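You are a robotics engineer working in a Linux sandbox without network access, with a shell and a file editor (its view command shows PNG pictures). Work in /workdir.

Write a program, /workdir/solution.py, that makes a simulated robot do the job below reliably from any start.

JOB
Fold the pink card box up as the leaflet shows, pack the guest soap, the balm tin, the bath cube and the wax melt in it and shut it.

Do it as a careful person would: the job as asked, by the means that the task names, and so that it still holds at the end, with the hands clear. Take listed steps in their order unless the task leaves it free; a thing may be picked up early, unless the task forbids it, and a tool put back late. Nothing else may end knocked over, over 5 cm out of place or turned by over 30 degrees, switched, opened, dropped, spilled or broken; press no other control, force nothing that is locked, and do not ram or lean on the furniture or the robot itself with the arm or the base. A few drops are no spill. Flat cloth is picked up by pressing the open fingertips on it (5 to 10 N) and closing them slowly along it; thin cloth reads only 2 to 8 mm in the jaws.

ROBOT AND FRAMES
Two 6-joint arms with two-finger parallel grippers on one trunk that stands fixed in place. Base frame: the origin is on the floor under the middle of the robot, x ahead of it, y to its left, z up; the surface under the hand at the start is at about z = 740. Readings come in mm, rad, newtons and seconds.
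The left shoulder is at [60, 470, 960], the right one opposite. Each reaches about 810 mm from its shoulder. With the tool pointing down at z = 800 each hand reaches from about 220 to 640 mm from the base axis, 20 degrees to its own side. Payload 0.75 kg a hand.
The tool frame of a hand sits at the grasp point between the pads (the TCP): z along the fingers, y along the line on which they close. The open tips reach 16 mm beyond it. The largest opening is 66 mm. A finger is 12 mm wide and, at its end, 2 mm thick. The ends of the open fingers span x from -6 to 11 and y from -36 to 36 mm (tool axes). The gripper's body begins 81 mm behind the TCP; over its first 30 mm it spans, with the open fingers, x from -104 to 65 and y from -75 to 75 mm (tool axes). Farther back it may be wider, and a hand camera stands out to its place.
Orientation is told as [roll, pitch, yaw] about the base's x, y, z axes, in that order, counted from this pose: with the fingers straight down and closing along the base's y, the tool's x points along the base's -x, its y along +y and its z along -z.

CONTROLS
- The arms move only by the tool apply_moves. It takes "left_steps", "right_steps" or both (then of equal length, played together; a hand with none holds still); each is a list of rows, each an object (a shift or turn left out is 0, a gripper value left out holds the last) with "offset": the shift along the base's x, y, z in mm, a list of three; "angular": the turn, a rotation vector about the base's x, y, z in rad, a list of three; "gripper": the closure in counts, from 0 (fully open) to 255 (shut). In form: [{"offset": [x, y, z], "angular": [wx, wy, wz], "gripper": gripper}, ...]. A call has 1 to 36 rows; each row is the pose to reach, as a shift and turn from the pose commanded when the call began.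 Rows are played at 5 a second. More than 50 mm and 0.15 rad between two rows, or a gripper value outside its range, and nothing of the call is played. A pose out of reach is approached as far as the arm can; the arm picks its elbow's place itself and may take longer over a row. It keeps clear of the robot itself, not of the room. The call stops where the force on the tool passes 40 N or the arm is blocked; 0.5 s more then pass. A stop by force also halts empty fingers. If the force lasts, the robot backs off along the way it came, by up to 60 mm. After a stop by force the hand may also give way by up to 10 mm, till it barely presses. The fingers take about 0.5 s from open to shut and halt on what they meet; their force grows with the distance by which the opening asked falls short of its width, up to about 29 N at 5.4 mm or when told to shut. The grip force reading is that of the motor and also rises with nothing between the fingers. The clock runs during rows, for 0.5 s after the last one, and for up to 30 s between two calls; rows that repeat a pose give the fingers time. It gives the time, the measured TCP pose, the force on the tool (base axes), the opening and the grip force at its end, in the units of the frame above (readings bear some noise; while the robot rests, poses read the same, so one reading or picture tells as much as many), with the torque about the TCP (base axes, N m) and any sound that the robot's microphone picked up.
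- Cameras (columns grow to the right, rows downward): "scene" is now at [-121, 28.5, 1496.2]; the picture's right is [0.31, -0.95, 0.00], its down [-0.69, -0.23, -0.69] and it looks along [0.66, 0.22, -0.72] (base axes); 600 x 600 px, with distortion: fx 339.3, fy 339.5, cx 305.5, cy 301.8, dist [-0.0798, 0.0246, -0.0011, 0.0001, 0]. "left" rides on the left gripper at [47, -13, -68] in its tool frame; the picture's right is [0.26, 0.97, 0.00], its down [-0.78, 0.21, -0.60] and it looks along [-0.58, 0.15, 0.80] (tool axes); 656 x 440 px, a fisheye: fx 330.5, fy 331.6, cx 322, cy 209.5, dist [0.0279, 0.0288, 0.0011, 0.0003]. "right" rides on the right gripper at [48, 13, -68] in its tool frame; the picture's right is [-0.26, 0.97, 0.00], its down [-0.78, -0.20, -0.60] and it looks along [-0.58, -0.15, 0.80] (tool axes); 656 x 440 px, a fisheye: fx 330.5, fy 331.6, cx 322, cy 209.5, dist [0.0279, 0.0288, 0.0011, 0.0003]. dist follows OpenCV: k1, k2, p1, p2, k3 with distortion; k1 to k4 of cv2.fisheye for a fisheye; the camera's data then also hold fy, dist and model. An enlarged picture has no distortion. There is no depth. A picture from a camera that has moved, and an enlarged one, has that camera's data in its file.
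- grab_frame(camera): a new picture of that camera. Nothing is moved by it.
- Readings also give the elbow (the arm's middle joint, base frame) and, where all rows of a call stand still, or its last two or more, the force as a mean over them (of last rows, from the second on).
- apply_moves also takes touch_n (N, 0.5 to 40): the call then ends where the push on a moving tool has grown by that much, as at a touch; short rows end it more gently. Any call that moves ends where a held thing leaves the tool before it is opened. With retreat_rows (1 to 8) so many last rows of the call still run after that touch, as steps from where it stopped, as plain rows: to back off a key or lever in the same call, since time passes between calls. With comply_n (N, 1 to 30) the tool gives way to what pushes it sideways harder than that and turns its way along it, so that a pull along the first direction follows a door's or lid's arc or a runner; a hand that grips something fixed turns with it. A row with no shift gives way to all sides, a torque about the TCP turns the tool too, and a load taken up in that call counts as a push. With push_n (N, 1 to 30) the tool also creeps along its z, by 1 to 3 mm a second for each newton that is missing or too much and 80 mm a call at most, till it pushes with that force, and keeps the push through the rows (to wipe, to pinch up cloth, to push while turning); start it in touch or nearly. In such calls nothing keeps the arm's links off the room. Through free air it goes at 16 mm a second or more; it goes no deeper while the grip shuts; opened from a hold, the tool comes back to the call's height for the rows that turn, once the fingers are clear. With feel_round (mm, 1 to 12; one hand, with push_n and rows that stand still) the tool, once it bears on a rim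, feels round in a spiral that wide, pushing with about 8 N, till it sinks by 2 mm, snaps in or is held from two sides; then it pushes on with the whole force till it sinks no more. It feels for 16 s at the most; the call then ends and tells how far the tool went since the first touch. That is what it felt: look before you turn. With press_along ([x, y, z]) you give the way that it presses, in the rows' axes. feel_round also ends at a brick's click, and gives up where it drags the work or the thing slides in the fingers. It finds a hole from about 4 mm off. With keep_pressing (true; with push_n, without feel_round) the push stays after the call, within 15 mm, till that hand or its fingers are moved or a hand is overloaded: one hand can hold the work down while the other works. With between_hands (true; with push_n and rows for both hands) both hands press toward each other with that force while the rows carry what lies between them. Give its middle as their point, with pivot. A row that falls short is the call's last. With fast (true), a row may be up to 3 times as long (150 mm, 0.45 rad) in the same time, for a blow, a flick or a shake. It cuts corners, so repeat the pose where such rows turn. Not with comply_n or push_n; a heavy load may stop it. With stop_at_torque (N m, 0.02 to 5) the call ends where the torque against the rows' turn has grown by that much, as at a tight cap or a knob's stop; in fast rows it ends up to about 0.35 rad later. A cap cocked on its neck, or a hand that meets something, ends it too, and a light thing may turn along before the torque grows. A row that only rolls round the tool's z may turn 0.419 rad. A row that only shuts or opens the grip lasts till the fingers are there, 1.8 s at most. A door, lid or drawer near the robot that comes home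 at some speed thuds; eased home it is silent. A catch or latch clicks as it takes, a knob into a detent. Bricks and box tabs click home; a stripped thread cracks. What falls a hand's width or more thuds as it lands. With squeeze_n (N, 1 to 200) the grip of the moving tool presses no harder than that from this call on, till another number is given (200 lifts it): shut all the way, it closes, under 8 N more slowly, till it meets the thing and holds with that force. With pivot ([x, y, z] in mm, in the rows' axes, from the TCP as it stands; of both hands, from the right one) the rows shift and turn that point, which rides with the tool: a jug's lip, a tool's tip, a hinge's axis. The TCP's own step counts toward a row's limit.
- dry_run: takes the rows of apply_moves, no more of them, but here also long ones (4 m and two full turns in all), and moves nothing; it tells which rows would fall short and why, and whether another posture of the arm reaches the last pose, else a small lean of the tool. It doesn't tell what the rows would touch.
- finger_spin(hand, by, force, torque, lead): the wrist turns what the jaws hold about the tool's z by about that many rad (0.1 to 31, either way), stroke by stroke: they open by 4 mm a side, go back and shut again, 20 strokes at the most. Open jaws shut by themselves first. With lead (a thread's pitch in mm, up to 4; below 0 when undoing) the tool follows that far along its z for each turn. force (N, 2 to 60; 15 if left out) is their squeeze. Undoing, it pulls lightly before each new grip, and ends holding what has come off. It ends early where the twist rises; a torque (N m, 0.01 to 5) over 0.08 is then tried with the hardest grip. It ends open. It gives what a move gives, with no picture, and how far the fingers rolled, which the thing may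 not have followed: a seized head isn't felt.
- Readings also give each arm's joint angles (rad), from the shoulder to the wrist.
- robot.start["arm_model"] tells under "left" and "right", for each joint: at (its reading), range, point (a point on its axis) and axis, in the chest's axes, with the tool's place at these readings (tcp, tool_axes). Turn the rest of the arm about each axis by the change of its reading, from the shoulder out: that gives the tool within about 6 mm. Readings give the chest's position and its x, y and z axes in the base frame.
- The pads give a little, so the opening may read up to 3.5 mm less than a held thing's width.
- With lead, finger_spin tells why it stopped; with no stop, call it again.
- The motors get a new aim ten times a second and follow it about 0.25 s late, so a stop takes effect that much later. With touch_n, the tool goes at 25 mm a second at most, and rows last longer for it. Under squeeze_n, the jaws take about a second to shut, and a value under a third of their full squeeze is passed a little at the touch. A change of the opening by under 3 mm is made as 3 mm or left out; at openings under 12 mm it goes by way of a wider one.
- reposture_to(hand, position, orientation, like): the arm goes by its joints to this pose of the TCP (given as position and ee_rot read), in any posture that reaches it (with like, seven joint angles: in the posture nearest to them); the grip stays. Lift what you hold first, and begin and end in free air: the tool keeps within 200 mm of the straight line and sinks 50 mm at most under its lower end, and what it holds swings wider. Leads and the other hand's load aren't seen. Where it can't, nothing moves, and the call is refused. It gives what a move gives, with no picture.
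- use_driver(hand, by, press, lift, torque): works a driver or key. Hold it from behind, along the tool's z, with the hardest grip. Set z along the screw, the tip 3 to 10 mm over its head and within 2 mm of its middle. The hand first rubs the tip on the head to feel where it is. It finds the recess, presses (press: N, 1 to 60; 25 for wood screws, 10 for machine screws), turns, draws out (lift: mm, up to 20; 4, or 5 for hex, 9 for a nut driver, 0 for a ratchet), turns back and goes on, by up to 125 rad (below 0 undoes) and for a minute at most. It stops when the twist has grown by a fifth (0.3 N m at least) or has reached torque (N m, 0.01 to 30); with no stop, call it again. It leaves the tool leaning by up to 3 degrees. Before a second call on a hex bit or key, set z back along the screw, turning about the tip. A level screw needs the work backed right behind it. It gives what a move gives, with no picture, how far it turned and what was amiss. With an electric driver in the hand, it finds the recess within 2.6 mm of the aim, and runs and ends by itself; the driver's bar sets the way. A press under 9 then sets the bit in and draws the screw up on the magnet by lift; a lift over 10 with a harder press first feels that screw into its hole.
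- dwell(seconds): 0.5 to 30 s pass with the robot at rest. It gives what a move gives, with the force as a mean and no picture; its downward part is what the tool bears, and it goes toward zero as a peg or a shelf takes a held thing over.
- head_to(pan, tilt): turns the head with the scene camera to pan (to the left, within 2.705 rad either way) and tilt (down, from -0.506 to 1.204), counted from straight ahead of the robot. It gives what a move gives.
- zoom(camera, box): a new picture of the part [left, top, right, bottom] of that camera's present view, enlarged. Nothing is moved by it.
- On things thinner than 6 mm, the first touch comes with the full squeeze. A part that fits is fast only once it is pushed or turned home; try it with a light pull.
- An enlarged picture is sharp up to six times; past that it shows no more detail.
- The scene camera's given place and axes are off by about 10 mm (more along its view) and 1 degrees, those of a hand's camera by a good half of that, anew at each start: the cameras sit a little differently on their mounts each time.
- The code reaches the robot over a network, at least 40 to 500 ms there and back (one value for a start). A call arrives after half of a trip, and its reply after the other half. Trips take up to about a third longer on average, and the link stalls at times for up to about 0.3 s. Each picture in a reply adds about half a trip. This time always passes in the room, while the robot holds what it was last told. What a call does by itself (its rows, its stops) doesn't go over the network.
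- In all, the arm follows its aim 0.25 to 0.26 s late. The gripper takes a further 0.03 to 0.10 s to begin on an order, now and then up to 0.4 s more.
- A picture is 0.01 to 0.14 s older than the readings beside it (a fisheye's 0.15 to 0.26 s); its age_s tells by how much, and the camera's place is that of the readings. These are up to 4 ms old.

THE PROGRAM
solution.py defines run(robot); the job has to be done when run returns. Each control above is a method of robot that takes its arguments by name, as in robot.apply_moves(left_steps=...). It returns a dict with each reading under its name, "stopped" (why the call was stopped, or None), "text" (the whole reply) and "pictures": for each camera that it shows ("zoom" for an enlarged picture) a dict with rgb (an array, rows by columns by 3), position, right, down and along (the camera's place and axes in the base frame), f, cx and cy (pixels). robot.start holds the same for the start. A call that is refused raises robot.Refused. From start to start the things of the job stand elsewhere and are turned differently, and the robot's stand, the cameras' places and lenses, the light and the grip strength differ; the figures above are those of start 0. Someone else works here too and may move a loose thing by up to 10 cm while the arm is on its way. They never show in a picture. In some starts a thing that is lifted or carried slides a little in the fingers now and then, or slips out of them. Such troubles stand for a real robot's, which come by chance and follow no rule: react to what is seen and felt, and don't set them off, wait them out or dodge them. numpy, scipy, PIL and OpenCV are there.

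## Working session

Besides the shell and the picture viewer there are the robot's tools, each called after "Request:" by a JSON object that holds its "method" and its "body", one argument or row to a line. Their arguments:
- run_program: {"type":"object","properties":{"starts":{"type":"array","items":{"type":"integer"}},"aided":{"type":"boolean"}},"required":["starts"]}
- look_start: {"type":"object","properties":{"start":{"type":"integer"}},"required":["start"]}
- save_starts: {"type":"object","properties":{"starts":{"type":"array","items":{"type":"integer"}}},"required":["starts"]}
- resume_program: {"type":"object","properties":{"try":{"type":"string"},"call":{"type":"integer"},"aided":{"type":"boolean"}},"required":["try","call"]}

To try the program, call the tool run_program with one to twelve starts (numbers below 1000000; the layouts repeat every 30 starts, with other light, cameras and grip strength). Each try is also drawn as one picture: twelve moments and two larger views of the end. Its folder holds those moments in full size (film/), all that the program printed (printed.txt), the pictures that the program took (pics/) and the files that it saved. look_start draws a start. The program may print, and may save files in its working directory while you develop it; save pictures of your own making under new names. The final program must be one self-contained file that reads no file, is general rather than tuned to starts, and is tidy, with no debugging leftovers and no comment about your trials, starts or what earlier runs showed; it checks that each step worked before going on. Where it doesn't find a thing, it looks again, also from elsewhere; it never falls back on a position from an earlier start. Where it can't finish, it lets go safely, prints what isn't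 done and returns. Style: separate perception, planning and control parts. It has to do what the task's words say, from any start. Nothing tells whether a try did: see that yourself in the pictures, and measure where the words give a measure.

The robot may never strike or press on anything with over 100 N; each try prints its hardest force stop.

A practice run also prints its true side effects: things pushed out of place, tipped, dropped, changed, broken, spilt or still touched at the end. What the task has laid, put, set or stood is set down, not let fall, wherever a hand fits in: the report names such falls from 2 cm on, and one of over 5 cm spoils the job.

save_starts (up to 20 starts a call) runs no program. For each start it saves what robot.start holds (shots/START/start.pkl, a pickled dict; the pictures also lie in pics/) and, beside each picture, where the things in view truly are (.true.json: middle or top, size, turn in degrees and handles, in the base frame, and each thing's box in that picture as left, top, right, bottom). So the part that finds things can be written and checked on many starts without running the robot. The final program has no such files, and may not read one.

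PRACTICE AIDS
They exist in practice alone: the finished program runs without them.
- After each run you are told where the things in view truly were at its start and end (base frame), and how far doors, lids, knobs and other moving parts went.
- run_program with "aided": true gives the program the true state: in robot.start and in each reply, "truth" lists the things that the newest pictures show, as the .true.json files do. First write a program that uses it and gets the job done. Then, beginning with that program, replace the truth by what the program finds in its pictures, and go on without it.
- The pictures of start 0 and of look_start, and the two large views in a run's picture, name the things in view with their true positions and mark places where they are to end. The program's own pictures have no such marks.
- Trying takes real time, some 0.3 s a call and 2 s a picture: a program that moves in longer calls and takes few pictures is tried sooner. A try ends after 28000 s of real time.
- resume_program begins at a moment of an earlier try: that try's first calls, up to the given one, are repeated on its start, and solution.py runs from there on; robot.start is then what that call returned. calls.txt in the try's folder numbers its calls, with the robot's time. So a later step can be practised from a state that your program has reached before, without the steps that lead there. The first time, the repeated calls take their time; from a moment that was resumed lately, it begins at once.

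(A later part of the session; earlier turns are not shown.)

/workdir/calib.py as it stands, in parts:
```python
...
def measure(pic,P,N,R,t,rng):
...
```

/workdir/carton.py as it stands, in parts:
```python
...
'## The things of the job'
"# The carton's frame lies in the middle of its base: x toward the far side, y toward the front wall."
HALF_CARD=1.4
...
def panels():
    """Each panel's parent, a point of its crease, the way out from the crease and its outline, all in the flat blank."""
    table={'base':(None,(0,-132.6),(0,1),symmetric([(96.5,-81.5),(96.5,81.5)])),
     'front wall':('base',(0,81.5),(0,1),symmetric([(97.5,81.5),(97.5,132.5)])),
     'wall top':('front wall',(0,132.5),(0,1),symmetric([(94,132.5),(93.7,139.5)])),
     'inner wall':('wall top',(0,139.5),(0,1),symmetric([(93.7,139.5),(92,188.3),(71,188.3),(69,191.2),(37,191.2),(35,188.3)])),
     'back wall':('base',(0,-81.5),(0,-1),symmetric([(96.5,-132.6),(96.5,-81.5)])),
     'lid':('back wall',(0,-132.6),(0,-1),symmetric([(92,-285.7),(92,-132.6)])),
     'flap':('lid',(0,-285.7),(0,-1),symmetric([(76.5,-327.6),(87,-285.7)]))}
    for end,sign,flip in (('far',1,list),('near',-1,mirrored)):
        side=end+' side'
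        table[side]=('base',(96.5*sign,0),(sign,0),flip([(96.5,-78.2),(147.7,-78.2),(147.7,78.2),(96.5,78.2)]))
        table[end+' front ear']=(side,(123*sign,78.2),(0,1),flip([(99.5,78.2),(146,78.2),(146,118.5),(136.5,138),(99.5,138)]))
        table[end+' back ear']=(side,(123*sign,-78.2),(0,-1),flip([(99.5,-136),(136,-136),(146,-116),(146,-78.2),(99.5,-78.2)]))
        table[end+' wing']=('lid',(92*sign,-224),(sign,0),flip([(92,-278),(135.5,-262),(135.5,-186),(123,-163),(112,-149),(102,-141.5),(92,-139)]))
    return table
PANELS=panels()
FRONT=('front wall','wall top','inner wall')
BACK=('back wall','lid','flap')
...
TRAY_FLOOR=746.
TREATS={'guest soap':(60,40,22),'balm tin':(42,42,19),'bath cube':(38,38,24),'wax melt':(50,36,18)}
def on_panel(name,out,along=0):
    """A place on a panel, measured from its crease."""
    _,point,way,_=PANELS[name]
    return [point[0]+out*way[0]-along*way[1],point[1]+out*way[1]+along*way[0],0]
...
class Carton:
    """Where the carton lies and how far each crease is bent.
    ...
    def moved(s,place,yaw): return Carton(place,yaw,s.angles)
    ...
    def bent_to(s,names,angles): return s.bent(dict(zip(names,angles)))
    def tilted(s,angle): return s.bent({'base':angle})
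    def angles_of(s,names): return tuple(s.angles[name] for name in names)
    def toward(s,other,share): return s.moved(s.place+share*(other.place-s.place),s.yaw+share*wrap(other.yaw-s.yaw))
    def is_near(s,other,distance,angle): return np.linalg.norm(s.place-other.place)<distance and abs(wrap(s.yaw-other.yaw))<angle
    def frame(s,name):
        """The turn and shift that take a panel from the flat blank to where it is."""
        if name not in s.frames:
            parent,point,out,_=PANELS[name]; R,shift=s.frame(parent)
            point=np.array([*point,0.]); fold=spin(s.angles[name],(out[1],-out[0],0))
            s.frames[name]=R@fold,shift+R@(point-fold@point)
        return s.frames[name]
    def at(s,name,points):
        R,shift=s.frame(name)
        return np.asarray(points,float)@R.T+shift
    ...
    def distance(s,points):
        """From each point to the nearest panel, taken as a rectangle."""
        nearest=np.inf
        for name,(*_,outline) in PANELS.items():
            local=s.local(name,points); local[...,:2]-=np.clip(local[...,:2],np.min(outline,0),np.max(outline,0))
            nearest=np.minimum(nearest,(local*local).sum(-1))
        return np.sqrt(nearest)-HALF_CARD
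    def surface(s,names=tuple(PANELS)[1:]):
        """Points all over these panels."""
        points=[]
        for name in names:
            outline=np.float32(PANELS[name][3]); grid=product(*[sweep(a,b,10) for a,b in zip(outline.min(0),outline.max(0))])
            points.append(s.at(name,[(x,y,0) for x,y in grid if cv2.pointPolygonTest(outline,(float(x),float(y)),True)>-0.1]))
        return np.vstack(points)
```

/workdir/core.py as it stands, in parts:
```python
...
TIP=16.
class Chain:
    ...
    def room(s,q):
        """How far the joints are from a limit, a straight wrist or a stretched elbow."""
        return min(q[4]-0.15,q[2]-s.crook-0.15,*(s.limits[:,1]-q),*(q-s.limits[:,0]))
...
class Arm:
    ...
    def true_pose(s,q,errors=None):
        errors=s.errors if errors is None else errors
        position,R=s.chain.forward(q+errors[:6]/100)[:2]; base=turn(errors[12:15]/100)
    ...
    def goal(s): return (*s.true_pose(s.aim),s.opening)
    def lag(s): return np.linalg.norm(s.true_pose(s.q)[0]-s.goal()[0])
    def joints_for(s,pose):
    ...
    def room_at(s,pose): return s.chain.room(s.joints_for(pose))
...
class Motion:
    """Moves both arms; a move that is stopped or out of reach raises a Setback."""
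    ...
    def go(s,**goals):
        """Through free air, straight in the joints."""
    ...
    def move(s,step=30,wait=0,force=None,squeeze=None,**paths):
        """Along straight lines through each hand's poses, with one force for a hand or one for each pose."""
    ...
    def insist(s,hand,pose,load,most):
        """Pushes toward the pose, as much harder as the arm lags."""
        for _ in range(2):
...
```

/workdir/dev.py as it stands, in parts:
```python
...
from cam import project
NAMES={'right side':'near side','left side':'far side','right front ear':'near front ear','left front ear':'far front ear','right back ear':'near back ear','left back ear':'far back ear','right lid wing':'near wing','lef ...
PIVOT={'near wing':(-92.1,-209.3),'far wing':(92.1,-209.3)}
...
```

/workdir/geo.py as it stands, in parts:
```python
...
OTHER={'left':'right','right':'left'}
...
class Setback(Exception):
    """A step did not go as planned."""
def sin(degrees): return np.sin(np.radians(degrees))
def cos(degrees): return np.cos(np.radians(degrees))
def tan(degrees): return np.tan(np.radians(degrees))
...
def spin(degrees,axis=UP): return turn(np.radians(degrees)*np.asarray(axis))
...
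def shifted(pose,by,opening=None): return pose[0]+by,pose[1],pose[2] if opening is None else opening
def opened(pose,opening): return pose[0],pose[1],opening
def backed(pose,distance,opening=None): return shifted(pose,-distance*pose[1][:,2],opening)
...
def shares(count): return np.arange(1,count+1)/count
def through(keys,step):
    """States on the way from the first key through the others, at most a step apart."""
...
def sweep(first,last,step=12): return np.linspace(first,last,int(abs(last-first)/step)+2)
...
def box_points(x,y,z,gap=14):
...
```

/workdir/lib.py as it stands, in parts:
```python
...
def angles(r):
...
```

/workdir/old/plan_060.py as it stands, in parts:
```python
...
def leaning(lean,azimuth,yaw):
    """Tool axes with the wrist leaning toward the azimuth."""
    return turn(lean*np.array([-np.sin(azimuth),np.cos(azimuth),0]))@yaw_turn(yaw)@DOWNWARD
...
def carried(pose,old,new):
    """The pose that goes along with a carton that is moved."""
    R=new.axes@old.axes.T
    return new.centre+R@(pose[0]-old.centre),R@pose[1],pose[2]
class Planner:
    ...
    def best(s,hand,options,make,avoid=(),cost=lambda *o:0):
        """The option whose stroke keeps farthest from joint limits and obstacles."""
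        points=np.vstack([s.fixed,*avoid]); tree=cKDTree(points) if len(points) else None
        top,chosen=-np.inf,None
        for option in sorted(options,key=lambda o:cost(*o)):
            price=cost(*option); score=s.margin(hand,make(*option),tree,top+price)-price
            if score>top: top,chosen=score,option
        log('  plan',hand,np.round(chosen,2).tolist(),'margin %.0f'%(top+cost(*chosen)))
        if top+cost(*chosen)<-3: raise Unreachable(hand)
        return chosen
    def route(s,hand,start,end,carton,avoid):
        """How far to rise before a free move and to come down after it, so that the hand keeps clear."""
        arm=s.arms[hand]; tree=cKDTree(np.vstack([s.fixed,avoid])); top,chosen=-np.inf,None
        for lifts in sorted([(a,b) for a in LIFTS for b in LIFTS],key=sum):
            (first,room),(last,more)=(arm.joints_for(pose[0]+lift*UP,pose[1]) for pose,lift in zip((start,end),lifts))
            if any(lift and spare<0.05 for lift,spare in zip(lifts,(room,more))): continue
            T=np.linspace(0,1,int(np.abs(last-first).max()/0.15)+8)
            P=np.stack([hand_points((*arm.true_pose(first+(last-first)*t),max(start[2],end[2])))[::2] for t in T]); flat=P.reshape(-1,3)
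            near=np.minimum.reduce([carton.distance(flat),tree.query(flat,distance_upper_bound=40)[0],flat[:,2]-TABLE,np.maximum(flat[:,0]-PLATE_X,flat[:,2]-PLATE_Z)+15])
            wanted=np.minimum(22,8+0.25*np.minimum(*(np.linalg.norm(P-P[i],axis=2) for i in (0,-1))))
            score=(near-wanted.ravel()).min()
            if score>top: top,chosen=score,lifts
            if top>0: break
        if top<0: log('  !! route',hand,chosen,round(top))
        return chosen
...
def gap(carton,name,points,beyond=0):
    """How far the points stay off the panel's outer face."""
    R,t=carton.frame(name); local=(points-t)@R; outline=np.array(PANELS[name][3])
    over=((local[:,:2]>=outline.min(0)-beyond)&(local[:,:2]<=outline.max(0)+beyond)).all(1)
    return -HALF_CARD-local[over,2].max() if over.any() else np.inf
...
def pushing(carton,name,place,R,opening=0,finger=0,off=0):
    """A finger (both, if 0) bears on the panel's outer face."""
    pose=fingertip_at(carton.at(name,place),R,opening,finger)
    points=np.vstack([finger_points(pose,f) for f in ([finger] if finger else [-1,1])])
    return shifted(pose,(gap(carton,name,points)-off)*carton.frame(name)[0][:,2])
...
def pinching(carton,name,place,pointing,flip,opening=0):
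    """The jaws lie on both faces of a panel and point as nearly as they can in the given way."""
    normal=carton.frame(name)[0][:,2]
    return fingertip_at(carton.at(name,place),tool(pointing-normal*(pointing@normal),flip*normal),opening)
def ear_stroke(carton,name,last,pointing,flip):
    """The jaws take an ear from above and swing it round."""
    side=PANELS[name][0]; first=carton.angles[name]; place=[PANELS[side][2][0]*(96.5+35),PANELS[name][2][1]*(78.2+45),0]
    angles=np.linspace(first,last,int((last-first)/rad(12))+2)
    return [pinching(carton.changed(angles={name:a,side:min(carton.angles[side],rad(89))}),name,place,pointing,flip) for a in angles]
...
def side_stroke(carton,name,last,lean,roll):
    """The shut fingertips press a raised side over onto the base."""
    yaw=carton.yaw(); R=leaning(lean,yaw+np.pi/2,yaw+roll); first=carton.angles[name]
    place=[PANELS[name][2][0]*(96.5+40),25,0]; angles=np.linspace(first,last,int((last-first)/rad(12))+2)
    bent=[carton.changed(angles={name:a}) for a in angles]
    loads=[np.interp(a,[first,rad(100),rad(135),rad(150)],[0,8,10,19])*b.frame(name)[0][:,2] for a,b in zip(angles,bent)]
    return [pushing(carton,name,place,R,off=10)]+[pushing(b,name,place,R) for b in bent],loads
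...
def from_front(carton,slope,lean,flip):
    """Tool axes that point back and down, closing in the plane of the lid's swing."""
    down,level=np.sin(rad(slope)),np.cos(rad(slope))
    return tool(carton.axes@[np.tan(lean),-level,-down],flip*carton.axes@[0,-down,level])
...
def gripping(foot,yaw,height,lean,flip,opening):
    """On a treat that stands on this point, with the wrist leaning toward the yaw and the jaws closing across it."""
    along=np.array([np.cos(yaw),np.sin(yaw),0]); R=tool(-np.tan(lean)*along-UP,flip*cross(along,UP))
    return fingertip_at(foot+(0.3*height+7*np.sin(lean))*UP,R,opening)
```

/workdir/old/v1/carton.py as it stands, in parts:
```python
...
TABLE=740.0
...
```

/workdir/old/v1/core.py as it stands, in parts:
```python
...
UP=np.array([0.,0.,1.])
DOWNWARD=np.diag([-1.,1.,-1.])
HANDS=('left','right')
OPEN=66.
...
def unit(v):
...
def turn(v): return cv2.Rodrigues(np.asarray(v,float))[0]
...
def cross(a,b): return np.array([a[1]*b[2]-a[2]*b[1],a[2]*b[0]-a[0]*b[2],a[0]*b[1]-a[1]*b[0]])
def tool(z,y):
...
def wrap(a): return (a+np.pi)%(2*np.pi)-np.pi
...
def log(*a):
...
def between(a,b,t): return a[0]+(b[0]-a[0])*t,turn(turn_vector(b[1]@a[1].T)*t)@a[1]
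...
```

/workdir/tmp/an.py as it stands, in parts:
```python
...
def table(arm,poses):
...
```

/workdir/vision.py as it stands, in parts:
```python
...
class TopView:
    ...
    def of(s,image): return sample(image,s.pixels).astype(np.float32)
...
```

```bash
cd /workdir; cat > plan.py <<'P'
from carton import *
from core import TIP
'## Planning: the shape of the hand, and poses on the carton'
PAD_MIDDLE=2.
'# The edge and the top of the plate that the arms stand on.'
PLATE_X,PLATE_Z=176.,843.
BODY=np.vstack([box_points(*spans) for spans in (((-22,20),(-77,77),(-102,-77)),((-43,12),(-22,22),(-150,-90)),((-120,-62),(-25,25),(-145,-98)),((38,65),(-15,15),(-97,-60)),((-43,25),(-36,36),(-215,-145)))])
def finger_shape(heights,count):
    """Points on the pad and the back of a finger, which tapers over its last 66 mm."""
    taper=np.minimum(heights/66,1)
    return np.array([(x,y,TIP-height) for height,t in zip(heights,taper) for x in np.linspace(-5-25*t,7+20*t,count) for y in (6.5*t,2+25*t)])
FINGER=finger_shape(np.linspace(0,89,12),3)
FINE_FINGER=finger_shape(np.linspace(0,59.4,41),9)
def finger_points(pose,finger,shape=FINE_FINGER): return (shape+[0,pose[2]/2,0])*[1,finger,1]@pose[1].T+pose[0]
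def hand_points(pose,without_tips=0):
    shape=FINGER[FINGER[:,2]<=TIP-without_tips]
    return np.vstack([finger_points(pose,1,shape),finger_points(pose,-1,shape),BODY@pose[1].T+pose[0]])
def off_plate(points): return np.maximum(points[...,0]-PLATE_X,points[...,2]-PLATE_Z)
def leaning(lean,azimuth,yaw):
    """Tool axes with the wrist leaning toward the azimuth."""
    return spin(lean,(-sin(azimuth),cos(azimuth),0))@spin(yaw)@DOWNWARD
PARKED={'left':(np.array([320,430,950.]),leaning(10,90,0)),'right':(np.array([330,-450,930.]),leaning(15,-90,0))}
def fingertip_at(point,R,opening=0,finger=0): return point-R@[PAD_MIDDLE,finger*opening/2,TIP],R,opening
def touching(point,R):
    """The shut fingertips rest on a level surface at this point."""
    lowest=min(R[2]@[x-PAD_MIDDLE,y,0] for x in (-6,10) for y in (-2,2))
    return fingertip_at(point-lowest*UP,R)
def carried(pose,old,new):
    """The pose that goes along with a carton that is moved."""
    R=new.axes@old.axes.T
    return new.centre+R@(pose[0]-old.centre),R@pose[1],pose[2]
def gap(carton,name,points,beyond=0):
    """How far the points stay off the panel's outer face."""
    local=carton.local(name,points); outline=np.array(PANELS[name][3])
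    over=((local[:,:2]>=outline.min(0)-beyond)&(local[:,:2]<=outline.max(0)+beyond)).all(1)
    return -HALF_CARD-local[over,2].max() if over.any() else np.inf
def pushing(carton,name,place,R,opening=0,finger=0,off=0):
    """A finger (both, if 0) bears on the panel's outer face."""
    pose=fingertip_at(carton.at(name,place),R,opening,finger)
    points=np.vstack([finger_points(pose,each) for each in ([finger] if finger else [-1,1])])
    return shifted(pose,(gap(carton,name,points)-off)*carton.normal(name))
def pinching(carton,name,place,pointing,flip):
    """The jaws lie on both faces of a panel and point as nearly as they can in the given way."""
    normal=carton.normal(name)
    return fingertip_at(carton.at(name,place),tool(pointing-normal*(pointing@normal),flip*normal))
def from_front(carton,slope,lean,flip):
    """Tool axes that point back and down, closing in the plane of the lid's swing."""
    return tool(carton.axes@[tan(lean),-cos(slope),-sin(slope)],flip*carton.axes@[0,-sin(slope),cos(slope)])
def viewing(target,yaw,dip,bank):
    """The hand's camera looks at the target."""
    R=spin(yaw)@turn(np.radians([bank,dip,0]))@DOWNWARD
    return target-R@([47,0,-68]+235*unit([-0.45,0,0.89])),R,OPEN
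def gripping(foot,height,yaw,lean,flip,opening):
    """On a treat that stands on this point, with the wrist leaning toward the yaw and the jaws closing across it."""
    along=spin(yaw)[:,0]
    return fingertip_at(foot+(0.3*height+7*sin(lean))*UP,tool(-tan(lean)*along-UP,flip*cross(along,UP)),opening)
'## Planning: the strokes that bend the creases'
'# Card springs back, so each crease is bent well past the angle at which it is to rest.'
class Fork:
    """The jaws slide over the lifted edge of a panel, take it by its faces and turn it."""
    WIDTHS={'far side':51.2,'near side':51.2,'flap':41.9,'inner wall':48.8}
    DEPTH=32
    def __init__(s,name,along,start,lean,flip):
        s.name,s.along,s.start,s.lean,s.flip=name,along,start,lean,flip
    def bent(s,carton,angle):
        if s.name=='inner wall': return carton.bent_to(FRONT,angle*np.array([0.3,0.35,0.35]))
        return carton.bent({s.name:angle})
    def axes(s,carton):
        """Out from the crease, along it and across the card."""
        x,y=PANELS[s.name][2]
        return np.array([[x,y,0],[-y,x,0],UP])@carton.frame(s.name)[0].T
    def edge(s,carton): return carton.at(s.name,on_panel(s.name,s.WIDTHS[s.name],s.along))
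    def pose(s,carton,opening=0,across=0):
        out,along,normal=s.axes(carton); R=tool(-cos(s.lean)*out-sin(s.lean)*along,s.flip*normal)
        return fingertip_at(s.edge(carton)-s.DEPTH*out+across*normal+UP,R,opening)
    def arc(s,carton,first,last,step=12): return [s.pose(s.bent(carton,angle)) for angle in sweep(first,last,step)]
    def approach(s,carton):
        """With open jaws, till the lower finger lies under the edge."""
        bent=s.bent(carton.tilted(0),s.start); slope=s.axes(bent)[0]
        pose=shifted(s.pose(bent,OPEN,OPEN/2-2),s.edge(carton)-s.edge(bent)-UP)
        lowest=min(finger_points(pose,finger)[:,2].min() for finger in (1,-1))
        pose=shifted(pose,max(0,TABLE+1.5-lowest)/slope[2]*slope); out=(s.DEPTH*cos(s.start)+10)*unit(slope*[1,1,0])
        return [shifted(pose,out+40*UP),shifted(pose,out),pose]
def scoop_stroke(carton):
    """A pad lifts the flap's edge, by friction while it lies flat and from below once it stands off the table.

    Gives the path, the way out of it, and the loads ahead and down."""
    edge=[*on_panel('flap',41.9)[:2],-HALF_CARD]; inward=carton.axes[:,1]; rest=carton.angles['lid']
    height=carton.at('flap',edge)[2]-TABLE
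    tilt,depth,push,down=(5,0,12,4) if height<5 else (30,min(12,height-1),2,0)
    R=tool(sin(tilt)*inward-cos(tilt)*UP,inward); rises=(60-rest)*np.linspace(0,1,11)**1.4
    lifted=[carton.bent({'back wall':15*np.tanh(rise/16),'lid':rest+rise}) for rise in rises]
    return [fingertip_at(state.at('flap',edge)+depth*R[:,2],R,OPEN,-1) for state in lifted],-(9+depth)*inward,push*inward,-down*UP
def side_stroke(carton,name,lean,roll):
    """The shut fingertips press a raised side over onto the base."""
    R=leaning(lean,carton.yaw+90,carton.yaw+roll); first=min(carton.angles[name],95); place=[PANELS[name][2][0]*136.5,25,0]
    states=[carton.bent({name:angle}) for angle in sweep(first,157)]
    loads=[np.interp(state.angles[name],[first,100,135,150],[0,8,10,19])*state.normal(name) for state in states]
    return [pushing(states[0],name,place,R,off=12)]+[pushing(state,name,place,R) for state in states],loads
def ear_stroke(carton,name,last,pointing,flip):
    """The jaws take an ear from above and swing it round."""
    side=PANELS[name][0]; place=[PANELS[side][2][0]*131.5,PANELS[name][2][1]*123.2,0]; carton=carton.bent({side:min(carton.angles[side],89)})
    return [pinching(carton.bent({name:angle}),name,place,pointing,flip) for angle in sweep(carton.angles[name],last)]
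def roll_stroke(carton,lean,flip):
    """The inner finger curls the front over the ears, the outer one stands the wall up, and both close on it.

    Keys: the three creases, tilt of the hand, slack of the outer finger, loads back and down, and the inner finger's place."""
    keys=np.array([(*carton.angles_of(FRONT),42,60,0,0,42),(60,42,20,42,40,5,3,42),(82,52,25,38,20,2,6,42),(88,68,30,20,14,1,6,42),(89,84,33,5,8,1,6,43),(89,95,42,-4,4,1,7,44),(89,95,60,-8,1,0,9,44),(90,75,105,-8,-6,-3,0,42)])
    def pose(state,off=0):
        bent=carton.bent_to(FRONT,state); tilt,slack=state[3:5]; R=from_front(carton,90-tilt,lean,-flip); closing=-flip*R[:,1]
        wide=pushing(bent,'inner wall',on_panel('inner wall',state[7]),R,OPEN,-flip,off)
        spare=gap(bent,'front wall',finger_points(wide,flip),np.interp(slack,[0,10],[4,150]))-slack
        spare=np.clip(spare/max(0.3,closing@bent.normal('front wall')),0,OPEN)
        return shifted(wide,closing*spare/2,OPEN-spare)
    states=[a+(b-a)*t for a,b in zip(keys,keys[1:]) for t in shares(2)]
    return [pose(keys[0],10)]+[pose(state) for state in states],[carton.axes@[0,-state[5],-state[6]] for state in states]
def pull_stroke(carton,with_flap,slack,lean,flip):
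    """The jaws take the flap and crease the lid and the back wall by a pull; then they may fold the flap.

    Keys: back wall, lid, flap, and loads ahead and up."""
    back,lid,flap=carton.angles_of(BACK); fork=Fork('flap',0,0,lean,flip)
    keys=[(back,max(lid,45-back-flap),flap,0,0),(18,52,slack,2,6),(45,40,slack,1,8),(72,24,slack,1,9)]
    keys+=[(30,68,slack,1,-4),(22,16,105,0,0),(36,30,58,0,0)] if with_flap else [(32,28,slack,0,0)]
    start=carton.bent_to(BACK,keys[0]); states=through(keys,12)
    ready=shifted(fork.pose(start,OPEN,OPEN/2-5),fork.edge(carton)-fork.edge(start))
    return [ready]+[fork.pose(carton.bent_to(BACK,state)) for state in [keys[0]]+states],[carton.axes@[0,*state[3:]] for state in states]
def wing_stroke(carton,name,whole,lean,flip):
    """The jaws take a wing by its end and turn it; then they may lay the lid on the table and press the wing over.

    Keys: the lid's rise (%), wing, roll and lean of the hand, opening, and loads inward and down."""
    sign=PANELS[name][2][0]; place=[sign*122,-244.6,0]; back,lid,now=carton.angles_of([*BACK[:2],name])
    def pose(state):
        rise,angle,roll,slant,opening=state[:5]
        bent=carton.bent({'back wall':back*max(0,0.013*rise-0.3),'lid':lid*rise/100,name:angle}); axes=bent.bent({name:roll}).frame(name)[0]
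        R=tool(axes@[-sign*sin(slant),cos(slant),0],flip*axes[:,2])
        return pushing(bent,name,place,R,opening,-flip) if opening else fingertip_at(bent.at(name,place),R)
    keys=[(100,now,now,lean,0,0,0),(100,95,95,lean,0,0,0)]
    if whole: keys+=[(0,105,105,100,0,0,4),(0,120,120,103,0,1,6),(0,125,112,103,12,4,10),(0,135,102,100,24,4,13),(0,148,95,97,30,3,15),(0,160,92,95,30,3,18),(0,160,92,95,30,3,18),(0,125,90,95,30,0,0),(0,92,90,95,34,0,0)]
    else: keys+=[(100,115,115,lean,0,0,0),(100,62,62,lean,0,0,0)]
    states=through(keys,14)
    return [pose(state) for state in [keys[0]]+states],[carton.axes@[-sign*state[5],0,-state[6]] for state in states]
def swing_stroke(carton,lean,roll):
    """The shut fingertips push low on the lid till it hangs over the box.

    Keys: back wall, lid, slope of the hand, and loads ahead and up."""
    keys=[(*carton.angles_of(BACK[:2]),20,0,0),(45,38,22,4,1),(77,42,26,5,-1),(89,47,30,6,-3),(89,63,35,4,-5)]
    def pose(state,off=0):
        level,down=cos(state[2]),sin(state[2])
        R=tool(carton.axes@[sin(lean)*level,cos(lean)*level,-down],carton.axes@[0,down,level])@spin(roll)
        return pushing(carton.bent_to(BACK[:2],state),'lid',on_panel('lid',72,-45*np.radians(lean)),R,off=off)
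    states=through(keys,8)
    return [pose(keys[0],6)]+[pose(state) for state in states],[carton.axes@[0,*state[3:]] for state in states]
def tuck_stroke(carton,lean,flip):
    """One finger folds the flap in while the other keeps the lid down, and then presses it home.

    Keys: back wall, lid, flap, and loads back and down."""
    keys=[(*carton.angles_of(BACK),0,3),(88,65,70,3,3),(88,66,88,7,3),(88,68,106,10,3),(88,74,106,10,4),(88,80,104,10,5)]
    def folding(state):
        bent=carton.bent_to(BACK,state)
        poses=[pushing(bent,'flap',on_panel('flap',27),from_front(carton,slope,lean,flip),38,-flip) for slope in range(90,40,-2)]
        return min(poses,key=lambda pose:abs(gap(bent,'lid',finger_points(pose,flip),20)))
    def pressing(angle,slope): return pushing(carton.bent_to(BACK,(88,angle)),'lid',on_panel('lid',120),from_front(carton,slope,lean,flip),38,flip)
    path=[folding(state) for state in keys]+[pressing(81,75),pressing(84,92),pressing(92,100)]
    return path,[carton.axes@[0,-back,-down] for *_,back,down in keys+[(0,5),(0,5),(0,10)]]
'## Planning: the choice of stations, postures and routes'
FLIPS=(1,-1)
ROLLS=(0,90,180,270)
LIFTS=(0,30,60,100,150)
SLOTS={'guest soap':(-40,-33),'balm tin':(40,-30),'bath cube':(40,27),'wax melt':(-40,27)}
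def front_station(room):
    """Where the left hand reaches the sides and the front, between the robot, the tray and the leaflet."""
    return Carton((np.clip(room.leaflet-260,362,room.edge+100 if room.edge>275 else 375),room.tray_right-243),30)
def back_station(room):
    """Where the right hand reaches the back wall, the wings and the flap."""
    return Carton((410,min(0,room.tray_right-190)),-22)
class Planner:
    """Chooses among the ways to hold the hand the one that keeps best clear."""
    def __init__(s,arms): s.arms=arms; s.obstacles=np.zeros((0,3))
    def margin(s,hand,poses,tree,floor):
        arm=s.arms[hand]; postures=[arm.joints_for(pose) for pose in poses]
        if np.abs(np.diff(postures,axis=0)).max()>2: return -100
        worst=min(30,150*min(map(arm.chain.room,postures)))
        for pose in poses:
            if worst<=floor: break
            points=hand_points(pose,without_tips=20); nearest=tree.query(points,distance_upper_bound=40)[0].min()
            worst=min(worst,off_plate(points).min()+5,2.5*(points[-len(BODY):,2].min()-TABLE-3),1.5*(nearest-4))
        return worst
    def best(s,hand,options,poses_for,cost,avoid=()):
        """The option whose poses keep farthest from joint limits and obstacles, less its cost."""
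        tree=cKDTree(np.vstack([s.obstacles,hand_points(s.arms[OTHER[hand]].goal()),*avoid])); top,chosen=-np.inf,None
        for price,option in sorted((cost(*option),option) for option in options):
            floor=max(top+price,-3)
            if floor>=30: break
            margin=s.margin(hand,poses_for(*option),tree,floor)
            if margin>floor: top,chosen=margin-price,option
        if chosen is None: raise Setback(f'the {hand} hand has no room')
        log('  plan',hand,chosen,'margin %.0f'%(top+cost(*chosen)))
        return chosen
    def route(s,hand,end,carton,other_pose):
        """How far to rise before a free move and to come down after it, so that the hand keeps clear."""
        arm=s.arms[hand]; start=arm.goal(); tree=cKDTree(np.vstack([s.obstacles,hand_points(other_pose)])); top,chosen=-np.inf,None
        for lifts in sorted(product(LIFTS,LIFTS),key=sum):
            first,last=(arm.joints_for(shifted(pose,lift*UP)) for pose,lift in zip((start,end),lifts))
            if any(lift and arm.chain.room(q)<0.05 for lift,q in zip(lifts,(first,last))): continue
            postures=np.linspace(first,last,int(np.abs(last-first).max()/0.15)+8)
            points=np.stack([hand_points((*arm.true_pose(q),max(start[2],end[2])))[::2] for q in postures])
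            nearest=np.min([carton.distance(points),tree.query(points,distance_upper_bound=40)[0],points[...,2]-TABLE,off_plate(points)+15],0)
            from_ends=np.minimum(*(np.linalg.norm(points-points[i],axis=2) for i in (0,-1)))
            score=(nearest-np.minimum(22,8+0.25*from_ends)).min()
            if score>top: top,chosen=score,lifts
            if top>0: break
        if top<-4: log('  !! route',hand,chosen,round(top))
        return chosen
    def tour(s,hand,blank):
        """Poses from which the hand's camera sees the blank, in postures that differ as much as they can."""
        arm=s.arms[hand]; tree=cKDTree(s.obstacles); middle=15 if hand=='left' else -135; poses=[]
        for yaw,dip,bank,x,y in product(range(-180,180,30),(-10,10,30),(-30,0,30),(-60,40),(-60,60)):
            pose=viewing(blank.at('base',[x,middle+y,0]),yaw,dip,bank); points=hand_points(pose)
            if arm.room_at(pose)>0.2 and points[:,0].min()>PLATE_X-20 and points[:,2].min()>TABLE+70 and tree.query(points,distance_upper_bound=70)[0].min()>60: poses.append(pose)
        postures=np.array([arm.joints_for(pose) for pose in poses]); chosen=[postures[:,5].argmax()]
        for _ in range(9): chosen.append(np.linalg.norm(postures[:,None]-postures[chosen],axis=2).min(1).argmax())
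        return [poses[i] for i in sorted(chosen[:6],key=lambda i:postures[i,5])+chosen[6:]]
    def press(s,hand,spots,avoid=(),then=lambda pose:[]):
        """A pose for the shut fingertips on one of the spots, the first ones preferred."""
        outward=90 if hand=='left' else -90
        def pose(i,lean,swing,roll): return touching(spots[i]+HALF_CARD*UP,leaning(lean,outward+swing,outward+swing+roll))
        options=[option for option in product(range(len(spots)),(0,20,30,38),(-60,-30,0,30,60),ROLLS) if option[1] or not option[2]]
        return pose(*s.best(hand,options,lambda *option:[pose(*option),shifted(pose(*option),70*UP),*then(pose(*option))],lambda i,lean,*_:2*i+0.09*lean,avoid))
    def fork(s,hand,carton,name,alongs,starts,last,later=()):
        """A grip on the lifted edge that can turn the panel to its last angle and follow it into the later states."""
        def poses(*option):
            fork=Fork(name,*option)
            return fork.approach(carton)+fork.arc(carton.tilted(0),fork.start,last,25)+[fork.pose(state) for state in later]
        return Fork(name,*s.best(hand,product(alongs,starts,range(-35,36,7),FLIPS),poses,lambda along,start,lean,flip:0.14*abs(lean)+0.35*start))
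    def stroke(s,hand,make,options,cost,room_to_enter=lambda pose:pose):
        """The best of the strokes that make gives for these options."""
        def poses(*option):
            path=make(*option)[0]
            return [room_to_enter(path[0])]+path[::2]
        return make(*s.best(hand,options,poses,cost))
    def side(s,carton,name):
        return s.stroke('left',partial(side_stroke,carton,name),product((0,10,20,30),ROLLS),lambda lean,roll:0.17*abs(lean-10))
    def ear(s,hand,carton,name,last):
        away=unit((carton.at(name,on_panel(name,0))-s.arms[hand].chain.shoulder)*[1,1,0])
        def make(lean,swing,flip): return ear_stroke(carton,name,last,tan(lean)*spin(swing)@away-UP,flip),None
        return s.stroke(hand,make,product((0,10,20,30),(-40,0,40),FLIPS),lambda lean,swing,flip:0.26*lean+0.02*abs(swing),lambda pose:backed(pose,42,36))[0]
    def roll(s,carton):
        return s.stroke('left',partial(roll_stroke,carton),product((-20,-10,0,10,20),FLIPS),lambda lean,flip:0.35*abs(lean),lambda pose:shifted(pose,70*UP))
    def wall_grip(s,carton,goal):
        """A pinch on the locked front wall that can take the box to the goal."""
        def pose(lean,flip): return pinching(carton,'front wall',[0,103.5,3.5],carton.axes@[tan(lean),0,-1],flip)
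        return pose(*s.best('left',product((0,-15,15),FLIPS),lambda *option:[pose(*option),carried(pose(*option),carton,goal)],lambda lean,flip:0.17*abs(lean)))
    def pull(s,carton,with_flap):
        options=product((0,10,20,30),(-30,-15,0,15,30),FLIPS)
        return s.stroke('right',partial(pull_stroke,carton,with_flap),options,lambda slack,lean,flip:0.17*abs(lean)+0.2*abs(slack-carton.angles['flap']))
    def wing(s,carton,name,whole):
        leans=(25,35) if sum(carton.angles_of(BACK[:2]))>30 else (60,80,100)
        return s.stroke('right',partial(wing_stroke,carton,name,whole),product(leans,FLIPS),lambda lean,flip:-0.1*lean,lambda pose:opened(pose,44))
    def swing(s,carton):
        def cost(lean,roll): return 0.17*abs(lean)-3*min(12,carton.distance(hand_points(swing_stroke(carton,lean,roll)[0][0],30)).min())
        return s.stroke('right',partial(swing_stroke,carton),product((-45,-30,-15),(240,270,300)),cost)
    def tuck(s,carton):
        """A pose that holds the front wall down, and the lean and flip with which the same hand then tucks the flap in."""
        def holding(*way): return touching(carton.at('base',[0,78,53]),from_front(carton,42,*way))
        hanging=carton.bent_to(BACK,(88,55,50))
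        way=s.best('left',product((-15,0,15),FLIPS),lambda *way:[holding(*way)]+tuck_stroke(hanging,*way)[0][::2],lambda lean,flip:0.17*abs(lean))
        return holding(*way),way
    def transfer(s,carton,name,treats):
        """The poses at which a treat is picked up and put down in its slot."""
        *sides,height=TREATS[name]; foot,yaw=treats[name]; slot=carton.at('base',[*SLOTS[name],HALF_CARD])
        others=[place+box_points(*[(-side/2,side/2) for side in TREATS[other][:2]],(0,TREATS[other][2]),6)@spin(angle).T for other,(place,angle) in treats.items() if other!=name]
        tree=cKDTree(np.vstack([carton.surface(),*others]))
        def poses(turned,facing,lean,flip):
            width=sides[0 if turned%180==90 else 1]
            return gripping(foot,height,yaw+turned,lean,flip,min(OPEN,width+22)),gripping(slot,height,carton.yaw+facing,lean,flip,width+10)
        def cost(turned,facing,lean,flip):
            pick,put=poses(turned,facing,lean,flip); tips=np.vstack([finger_points(pose,finger) for pose in (pick,put) for finger in FLIPS])
            return 0.4*lean+put[2]/2-4*min(6,tree.query(tips)[0].min())
        turns=[turned for turned in range(0,360,30 if name=='balm tin' else 90) if turned%180!=90 or sides[0]<52]
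        options=product(turns,(90,180),(0,10,20),FLIPS)
        return poses(*s.best('left',options,lambda *option:[shifted(pose,rise*UP) for pose in poses(*option) for rise in (0,70)],cost,[tree.data]))
P
cat > job.py <<'P'
from vision import *
from plan import *
from core import Motion
'## Control: moves on the carton'
class Hands:
    """Moves that most steps of the job are made of."""
    def __init__(s,robot):
        s.motion=Motion(robot); s.move=s.motion.move; s.arms=s.motion.arms; s.plan=Planner(s.arms); s.eyes=Eyes(robot,s.arms)
        s.carton=Carton((420,-60),0); s.holding=set()
    def look(s,expected=None):
        """Finds the carton anew; the creases that are named have just been moved to about these angles."""
        s.carton=s.eyes.track(s.carton.bent(expected or {}),expected or {})
        return s.carton
    def travel(s,**goals):
        """Through free air, over the top of the carton, to these poses."""
        s.holding-=set(goals)
        lifts={hand:s.plan.route(hand,goal,s.carton,goals.get(OTHER[hand]) or s.arms[OTHER[hand]].goal()) for hand,goal in goals.items()}
        rising={hand:[shifted(s.arms[hand].goal(),lifts[hand][0]*UP)] for hand in goals if lifts[hand][0]}
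        sinking={hand:[goal] for hand,goal in goals.items() if lifts[hand][1]}
        if rising: s.move(**rising,step=45)
        s.motion.go(**{hand:shifted(goal,lifts[hand][1]*UP) for hand,goal in goals.items()})
        if sinking: s.move(**sinking)
    def park(s,*hands):
        away=[hand for hand in hands if np.linalg.norm(s.arms[hand].goal()[0]-PARKED[hand][0])>40]
        if away: s.travel(**{hand:(*PARKED[hand],s.arms[hand].opening) for hand in away})
    def hold_floor(s,hand,places,force,avoid=()):
        """The fingertips keep the base down till the hand is moved again."""
        if hand in s.holding: return
        before=s.carton; pose=s.plan.press(hand,[before.at('base',[*place,0]) for place in places],[before.surface(),*avoid])
        s.travel(**{hand:shifted(pose,25*UP)}); s.move(**{hand:[pose,pose]},force={hand:[0*UP,-force*UP]},step=12)
        s.holding.add(hand)
        if not s.look().is_near(before,10,5): raise Setback('the carton has moved')
    def make_sure_of_grip(s,hand,thickness=5):
        """Jaws halt at their first touch, so they are shut again till only card is between them."""
        arm=s.arms[hand]; pose=arm.goal()
        for _ in range(3):
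            if arm.width>thickness: s.move(**{hand:[opened(pose,arm.width+3),pose]},wait=1)
        log('    grip',hand,arm.width,'lag %.1f'%arm.lag())
        if not 1<arm.width<thickness+4: raise Setback('the jaws missed the card')
    def pinch(s,hand,pose,opening,thickness=5):
        s.travel(**{hand:backed(pose,45,opening)}); s.move(**{hand:[opened(pose,opening),opened(pose,opening),pose]},step=15,wait=2)
        s.make_sure_of_grip(hand,thickness)
    def let_go(s,hand):
        pose=opened(s.arms[hand].goal(),s.arms[hand].width+20); s.holding.discard(hand)
        s.move(**{hand:[pose,pose,backed(pose,45)]},step=20,squeeze=200)
    def carry(s,goal,step,force=None,**poses):
        """The carton goes along with the hands."""
        stops=[s.carton.toward(goal,t) for t in shares(4)]
        s.move(**{hand:[carried(pose,s.carton,stop) for stop in stops] for hand,pose in poses.items()},step=step,force=force,wait=1)
        s.carton=stops[-1]
    def seesaw(s):
        """The right hand presses the raised lid down, which lifts the rest; gives its poses on the way back."""
        carton=s.carton; spot=on_panel('lid',122); low=s.plan.press('right',[carton.bent({'lid':0,'back wall':0}).at('lid',spot)])
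        high=touching(carton.at('lid',spot)+HALF_CARD*UP,low[1])
        s.travel(right=shifted(high,15*UP)); s.move(right=[high,low],step=8,wait=1)
        if s.look({'base':9,'lid':11,'back wall':-2}).angles['base']<4: raise Setback('the blank did not rise')
        return [between(low,shifted(high,10*UP),t) for t in shares(8)]
    def take_edge(s,hand,fork,lowering):
        """The jaws close on the lifted edge while the other hand lowers the blank."""
        path=fork.approach(s.carton); s.carton=s.carton.tilted(0); shut=fork.pose(fork.bent(s.carton,fork.start))
        s.travel(**{hand:path[0]}); s.move(**{hand:path[1:]},step=12)
        s.move(**{hand:[between(path[-1],shut,t) for t in shares(len(lowering))],OTHER[hand]:lowering},wait=1)
        s.make_sure_of_grip(hand)
    def get_clear(s):
        """Both hands let go of the card, back off and leave the view free."""
        for hand in HANDS:
            for action in (s.let_go,s.park):
                try: action(hand)
                except Setback: pass
'## The job, step by step'
class Unfinished(Exception):
    """A step could not be done."""
class Job(Hands):
    def achieve(s,what,step,measure,wanted,least,tries=3):
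        """Repeats a step till the measure is as wanted; the job cannot go on with less than the least."""
        for _ in range(tries):
            if measure()>=wanted: return
            try: step()
            except Setback as setback:
                log('  !! SETBACK',setback); s.get_clear()
                if s.eyes.room: s.look(s.carton.angles)
        if measure()<least: raise Unfinished(what)
    def bend(s,names,step,wanted,least,tries=3):
        s.achieve('folding the '+' and '.join(names),step,lambda:sum(s.carton.angles_of(names)),wanted,least,tries)
    def bring_to(s,goal,step):
        def miss(): return np.linalg.norm(s.carton.place-goal.place)+3*abs(wrap(s.carton.yaw-goal.yaw))
        s.achieve('moving the carton into reach',partial(step,goal),lambda:-miss(),-18,-35,tries=6)
    def survey(s):
        """Finds the blank and the room, and learns the errors of the arms and cameras from the blank's outline."""
        s.park(*HANDS); s.carton,rough_room=s.eyes.first_look(); s.plan.obstacles=rough_room.obstacles; sightings=[]
        for hand in HANDS:
            seen=[]
            for pose in s.plan.tour(hand,s.carton):
                if len(seen)<6: s.travel(**{hand:pose}); seen+=s.eyes.sight(hand,s.carton)
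            s.park(hand); sightings+=seen
        s.carton=s.eyes.settle(sightings,s.carton); s.plan.obstacles=s.eyes.room.obstacles
    def slide_blank(s,goal):
        """Two fingertips drag the flat blank."""
        blank=s.carton; goal=blank.toward(goal,40/max(40,abs(wrap(goal.yaw-blank.yaw)))); poses={}
        for hand,places in (('left',[(60,160),(0,110)]),('right',[(0,-305),(60,-270),(70,-200)])):
            spots=[spot for spot in blank.at('base',[(*place,0) for place in places]) if spot[0]>s.eyes.room.edge+15]
            poses[hand]=s.plan.press(hand,spots,then=lambda pose:[carried(pose,blank,goal)])
        s.travel(**{hand:shifted(pose,25*UP) for hand,pose in poses.items()})
        s.move(**{hand:[pose,pose] for hand,pose in poses.items()},force=dict.fromkeys(HANDS,[0*UP,-4*UP]),step=12)
        s.carry(goal,10,{hand:2.5*unit(carried(pose,blank,goal)[0]-pose[0])-4*UP for hand,pose in poses.items()},**poses)
        s.move(**{hand:[shifted(s.arms[hand].goal(),40*UP)] for hand in HANDS}); s.look()
    def raise_lid(s):
        """A lid that stands off the table is the handle by which the rest of the blank is lifted."""
        s.hold_floor('left',[(0,-60),(-30,-60)],20)
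        rest=s.carton.angles['lid']; path,out,push,down=scoop_stroke(s.carton)
        s.travel(right=shifted(path[0],20*UP+out)); s.move(right=[shifted(path[0],out)],force={'right':down},step=8)
        s.move(right=path[:1],force={'right':push+down},step=4); s.move(right=path[1:],force={'right':push},step=45,wait=2)
        s.move(right=path[-2:4:-1],force={'right':push},step=25); s.move(right=[shifted(path[5],30*unit(out))])
        s.look({'lid':min(rest+13,24),'back wall':0})
    def turn_side(s,hand,fork):
        s.move(**{hand:fork.arc(s.carton,fork.start,108)},step=15,wait=1); s.move(**{hand:fork.arc(s.carton,108,56)},step=20)
        s.look({fork.name:56,'lid':20,'base':0}); s.carton=s.carton.tilted(0)
    def raise_sides(s):
        """The left hand folds the far side and lifts the blank by it, so that the right hand gets under the near one."""
        s.park('left'); raised=s.carton.bent({'far side':56}).tilted(22)
        if s.carton.angles['far side']<35:
            lowering=s.seesaw(); far=s.plan.fork('left',s.carton,'far side',[60],(45,52,58),108,[raised])
            s.take_edge('left',far,lowering); s.park('right'); s.turn_side('left',far)
        else:
            far=s.plan.fork('left',s.carton,'far side',[60],[56],56,[raised]); s.pinch('left',far.pose(s.carton),40)
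        level=s.carton.bent({'far side':56})
        s.move(left=[far.pose(level.tilted(22*t)) for t in shares(3)],step=20,wait=1)
        near=s.plan.fork('right',s.look({'base':22,'lid':20}),'near side',(25,45),(45,52,58),108)
        s.take_edge('right',near,[far.pose(level.tilted(22-22*t)) for t in shares(8)])
        s.let_go('left'); s.park('left'); s.turn_side('right',near); s.let_go('right'); s.look({'near side':53})
    def hold_for_front(s,force=18):
        s.hold_floor('right',[(0,-55),(0,-45)],force,[s.carton.at('base',box_points((-150,150),(0,100),(100,200)))])
    def press_side(s,name):
        s.hold_for_front(); path,loads=s.plan.side(s.carton,name)
        s.travel(left=path[0]); s.move(left=path[1:],force={'left':loads},step=12); s.motion.insist('left',path[-1],loads[-1],28)
        back=path[-2:len(path)//3:-1]; s.move(left=back+[shifted(back[-1],45*UP)],step=20)
        s.look({name:90,**{ear:-38 for ear in PANELS if PANELS[ear][0]==name}})
    def swing_ear(s,hand,name,last):
        path=s.plan.ear(hand,s.carton,name,last); s.pinch(hand,path[0],36)
        s.move(**{hand:path[1:]+path[-1:]+path[-2:-7:-1]},step=15); s.let_go(hand); s.look({name:0.52*last})
    def fold_front_ear(s,name):
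        s.hold_for_front(); s.swing_ear('left',name,150)
    def crease_front(s):
        """Breaks the three creases of the front, so that it can be rolled."""
        s.park('left'); lowering=s.seesaw(); keys=[(16,18,18),(10,14,82),(62,8,28),(32,4,38)]
        fork=s.plan.fork('left',s.carton,'inner wall',[0],[52],100,[s.carton.tilted(0).bent_to(FRONT,key) for key in keys[1:3]])
        s.take_edge('left',fork,lowering); s.carton=s.carton.bent_to(FRONT,keys[0]).bent({'lid':18,'back wall':0})
        s.hold_floor('right',[(0,-45)],25,[s.carton.at('base',box_points((-100,100),(-10,100),(110,300)))])
        for first,last in zip(keys,keys[1:]):
            s.move(left=[fork.pose(s.carton.bent_to(FRONT,state)) for state in through([first,last],12)],step=15,wait=1)
        s.let_go('left'); s.look(dict(zip(FRONT,(26,26,14))))
    def roll_front(s):
        """Rolls the inner wall over the ears and presses till its tabs click into their slots."""
        s.hold_for_front(); path,loads=s.plan.roll(s.carton); arm=s.arms['left']; s.motion.heard=''
        s.travel(left=path[0]); s.move(left=path[1:-4],force={'left':loads[:-4]},step=12)
        s.move(left=path[-4:-2],force={'left':loads[-4:-2]},step=6,wait=1)
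        s.move(left=path[-2:],right=[s.arms['right'].goal()],force={'left':loads[-2:],'right':-10*UP},step=6,wait=2)
        for _ in range(4):
            s.move(left=[opened(path[-1],arm.width+3),opened(path[-1],0)],force={'left':loads[-1]},wait=2)
            if arm.width<10.5: break
        log('    width',arm.width); pinch=shifted(path[-1],1.5*s.carton.axes[:,1],0)
        for push in (22,26,26):
            s.move(left=[pinch],force={'left':-8*UP},wait=1,squeeze=9); s.move(left=[shifted(pinch,-3*UP)],force={'left':-push*UP},wait=3)
            log('    width',arm.width,s.motion.heard)
            if s.motion.heard.count('click')>1: break
            s.move(left=[opened(pinch,arm.width+3),pinch],wait=2,squeeze=200)
        s.move(left=[opened(pinch,40),opened(pinch,40),shifted(pinch,60*UP,40)],squeeze=200)
        s.carton=s.carton.bent({name:90 for name in PANELS if 'side' in name or 'front ear' in name}); s.look(dict(zip(FRONT,(90,80,100))))
    def move_box(s,goal):
        """The left hand takes the box by its front wall, sets it at the goal and keeps hold of it."""
        if 'left' not in s.holding:
            s.park('right'); s.pinch('left',s.plan.wall_grip(s.carton,goal),40,thickness=11); s.holding.add('left')
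        s.carry(goal,20,left=s.arms['left'].goal()); s.move(left=[s.arms['left'].goal()],force={'left':-10*UP}); s.look()
    def fold_back_ear(s,name):
        if 'left' not in s.holding: s.move_box(s.carton)
        s.swing_ear('right',name,162)
    def hold_for_back(s):
        s.hold_floor('left',[(0,-45),(0,-35)],20,[s.carton.bent_to(BACK,(75,17)).surface(['lid'])])
    def raise_back(s,with_flap):
        s.hold_for_back(); (ready,shut,*path),loads=s.plan.pull(s.carton,with_flap)
        s.travel(right=shifted(ready,-45*s.carton.frame('flap')[0][:,1])); s.move(right=[ready],step=15)
        s.move(right=[between(ready,shut,t) for t in shares(6)],wait=1); s.make_sure_of_grip('right')
        s.move(right=path,force={'right':loads},step=25); s.let_go('right')
        s.look(dict(zip(BACK,(27,25,50 if with_flap else s.carton.angles['flap']))))
    def fold_wing(s,name,whole):
        if s.carton.angles[name]<35 and sum(s.carton.angles_of(BACK[:2]))<35: s.raise_back(False)
        s.hold_for_back(); path,loads=s.plan.wing(s.carton,name,whole); s.pinch('right',path[0],44)
        s.move(right=path[1:],force={'right':loads},step=15); s.let_go('right')
        s.look({name:88,'back wall':3,'lid':6} if whole else {name:56,'lid':s.carton.angles['lid']})
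    def packed(s):
        """The treats that lie on the floor of the box."""
        return [name for name,(foot,_) in s.eyes.treats.items() if (np.abs(s.carton.local('base',foot)[:2])<(80,62)).all()]
    def transfer(s,name):
        arm=s.arms['left']; treats=s.eyes.treats; pick,put=s.plan.transfer(s.carton,name,treats)
        s.travel(left=shifted(pick,45*UP)); foot=treats[name][0]; s.eyes.check_treat(name)
        if np.linalg.norm(treats[name][0]-foot)>8: raise Setback(f'the {name} has moved')
        pick=shifted(pick,treats[name][0]-foot); width=put[2]-10
        s.move(left=[shifted(pick,30*UP),pick],step=14); s.move(left=[opened(pick,0)],wait=4,squeeze=16); log('    held',name,arm.width)
        if abs(arm.width-width+1)>5: raise Setback(f'the jaws missed the {name}')
        s.move(left=[shifted(pick,75*UP,0)],step=35); s.motion.go(left=shifted(put,75*UP,0))
        s.move(left=[shifted(put,12*UP,0)],step=25); s.move(left=[shifted(put,-UP,0)],step=5); log('    put',arm.width,arm.lag())
        s.move(left=[put,put,put,shifted(put,70*UP)],squeeze=200)
        treats[name]=s.carton.at('base',[*SLOTS[name],HALF_CARD]),s.carton.yaw
    def pack(s):
        """Treats that have come to lie in another one's slot are set right first."""
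        s.park(*HANDS); s.eyes.find_treats(s.look()); inside=s.packed(); outside=[name for name in s.eyes.treats if name not in inside]
        for name in inside:
            place=s.carton.local('base',s.eyes.treats[name][0])[:2]
            if any(np.linalg.norm(place-SLOTS[other])<50 for other in outside): s.transfer(name)
        for name in outside: s.transfer(name)
        s.park('left'); s.eyes.find_treats(s.look())
    def shut(s):
        """The right hand swings the lid over and then backs the box, while the left hand tucks the flap in."""
        carton=s.carton; ahead=carton.axes[:,1]; holding,way=s.plan.tuck(carton); (first,*path),loads=s.plan.swing(carton)
        s.travel(left=shifted(holding,25*UP),right=backed(first,115)); s.move(left=[holding],right=[backed(first,50)],step=15)
        s.move(left=[holding],right=[first],force={'left':-18*UP},step=20)
        s.move(left=[holding],right=path,force={'left':[-18*UP-(load@ahead)*ahead for load in loads],'right':loads},step=15)
        carton=s.look({'back wall':89,'lid':63}); (touch,*tuck),(weight,*loads)=tuck_stroke(carton,*way); out=shifted(holding,50*ahead+8*UP)
        s.move(left=[out,shifted(out,15*ahead+75*UP),shifted(touch,25*UP)],right=path[-1:],force={'right':ahead-5*UP},step=25)
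        s.move(left=[touch],force={'left':weight},step=9)
        behind=pushing(carton.bent({'back wall':88}),'back wall',on_panel('back wall',38),path[-1][1])
        s.move(right=[shifted(path[-1],10*UP-10*ahead),shifted(behind,45*UP-25*ahead),shifted(behind,-15*ahead),behind],step=20)
        for pose,load in zip(tuck,loads):
            s.move(left=[pose],right=[behind],force={'left':load,'right':max(4,-load@ahead)*ahead},step=6,wait=1); spy(s)
        s.move(right=[shifted(behind,20*UP-30*ahead)],step=15); s.move(left=[shifted(tuck[-1],60*UP)],step=15)
        s.carton=carton.bent_to(BACK,(88,92,88)); s.park(*HANDS); s.look({'back wall':88,'lid':92})
    def steps(s):
        yield lambda:s.achieve('finding the blank',s.survey,lambda:bool(s.eyes.room),True,True)
        yield lambda:s.bring_to(front_station(s.eyes.room),s.slide_blank)
        yield lambda:s.bend(['lid'],s.raise_lid,20,16,tries=7)
        yield lambda:s.bend(['near side'],s.raise_sides,40,30)
        for end in ('near','far'): yield lambda:s.bend([end+' side'],partial(s.press_side,end+' side'),84,78)
        for end in ('near','far'): yield lambda:s.bend([end+' front ear'],partial(s.fold_front_ear,end+' front ear'),66,55)
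        yield lambda:s.bend(FRONT,s.crease_front,45,35)
        yield lambda:s.bend(FRONT,s.roll_front,250,250)
        yield lambda:s.bring_to(back_station(s.eyes.room),s.move_box)
        for end in ('near','far'): yield lambda:s.bend([end+' back ear'],partial(s.fold_back_ear,end+' back ear'),77,70)
        yield lambda:(s.let_go('left'),s.park('right'))
        yield lambda:s.bend(BACK[:2],partial(s.raise_back,False),40,35)
        yield lambda:s.bend(['far wing'],partial(s.fold_wing,'far wing',False),42,35)
        for end in ('near','far'): yield lambda:s.bend([end+' wing'],partial(s.fold_wing,end+' wing',True),81,75)
        yield lambda:s.bend(BACK,partial(s.raise_back,True),80,65)
        yield lambda:s.achieve('packing the treats',s.pack,lambda:len(s.packed()),4,4,tries=7)
        yield lambda:s.bend(BACK[:2],s.shut,173,170)
def spy(s): pass
P
```

```text
(no output)
```

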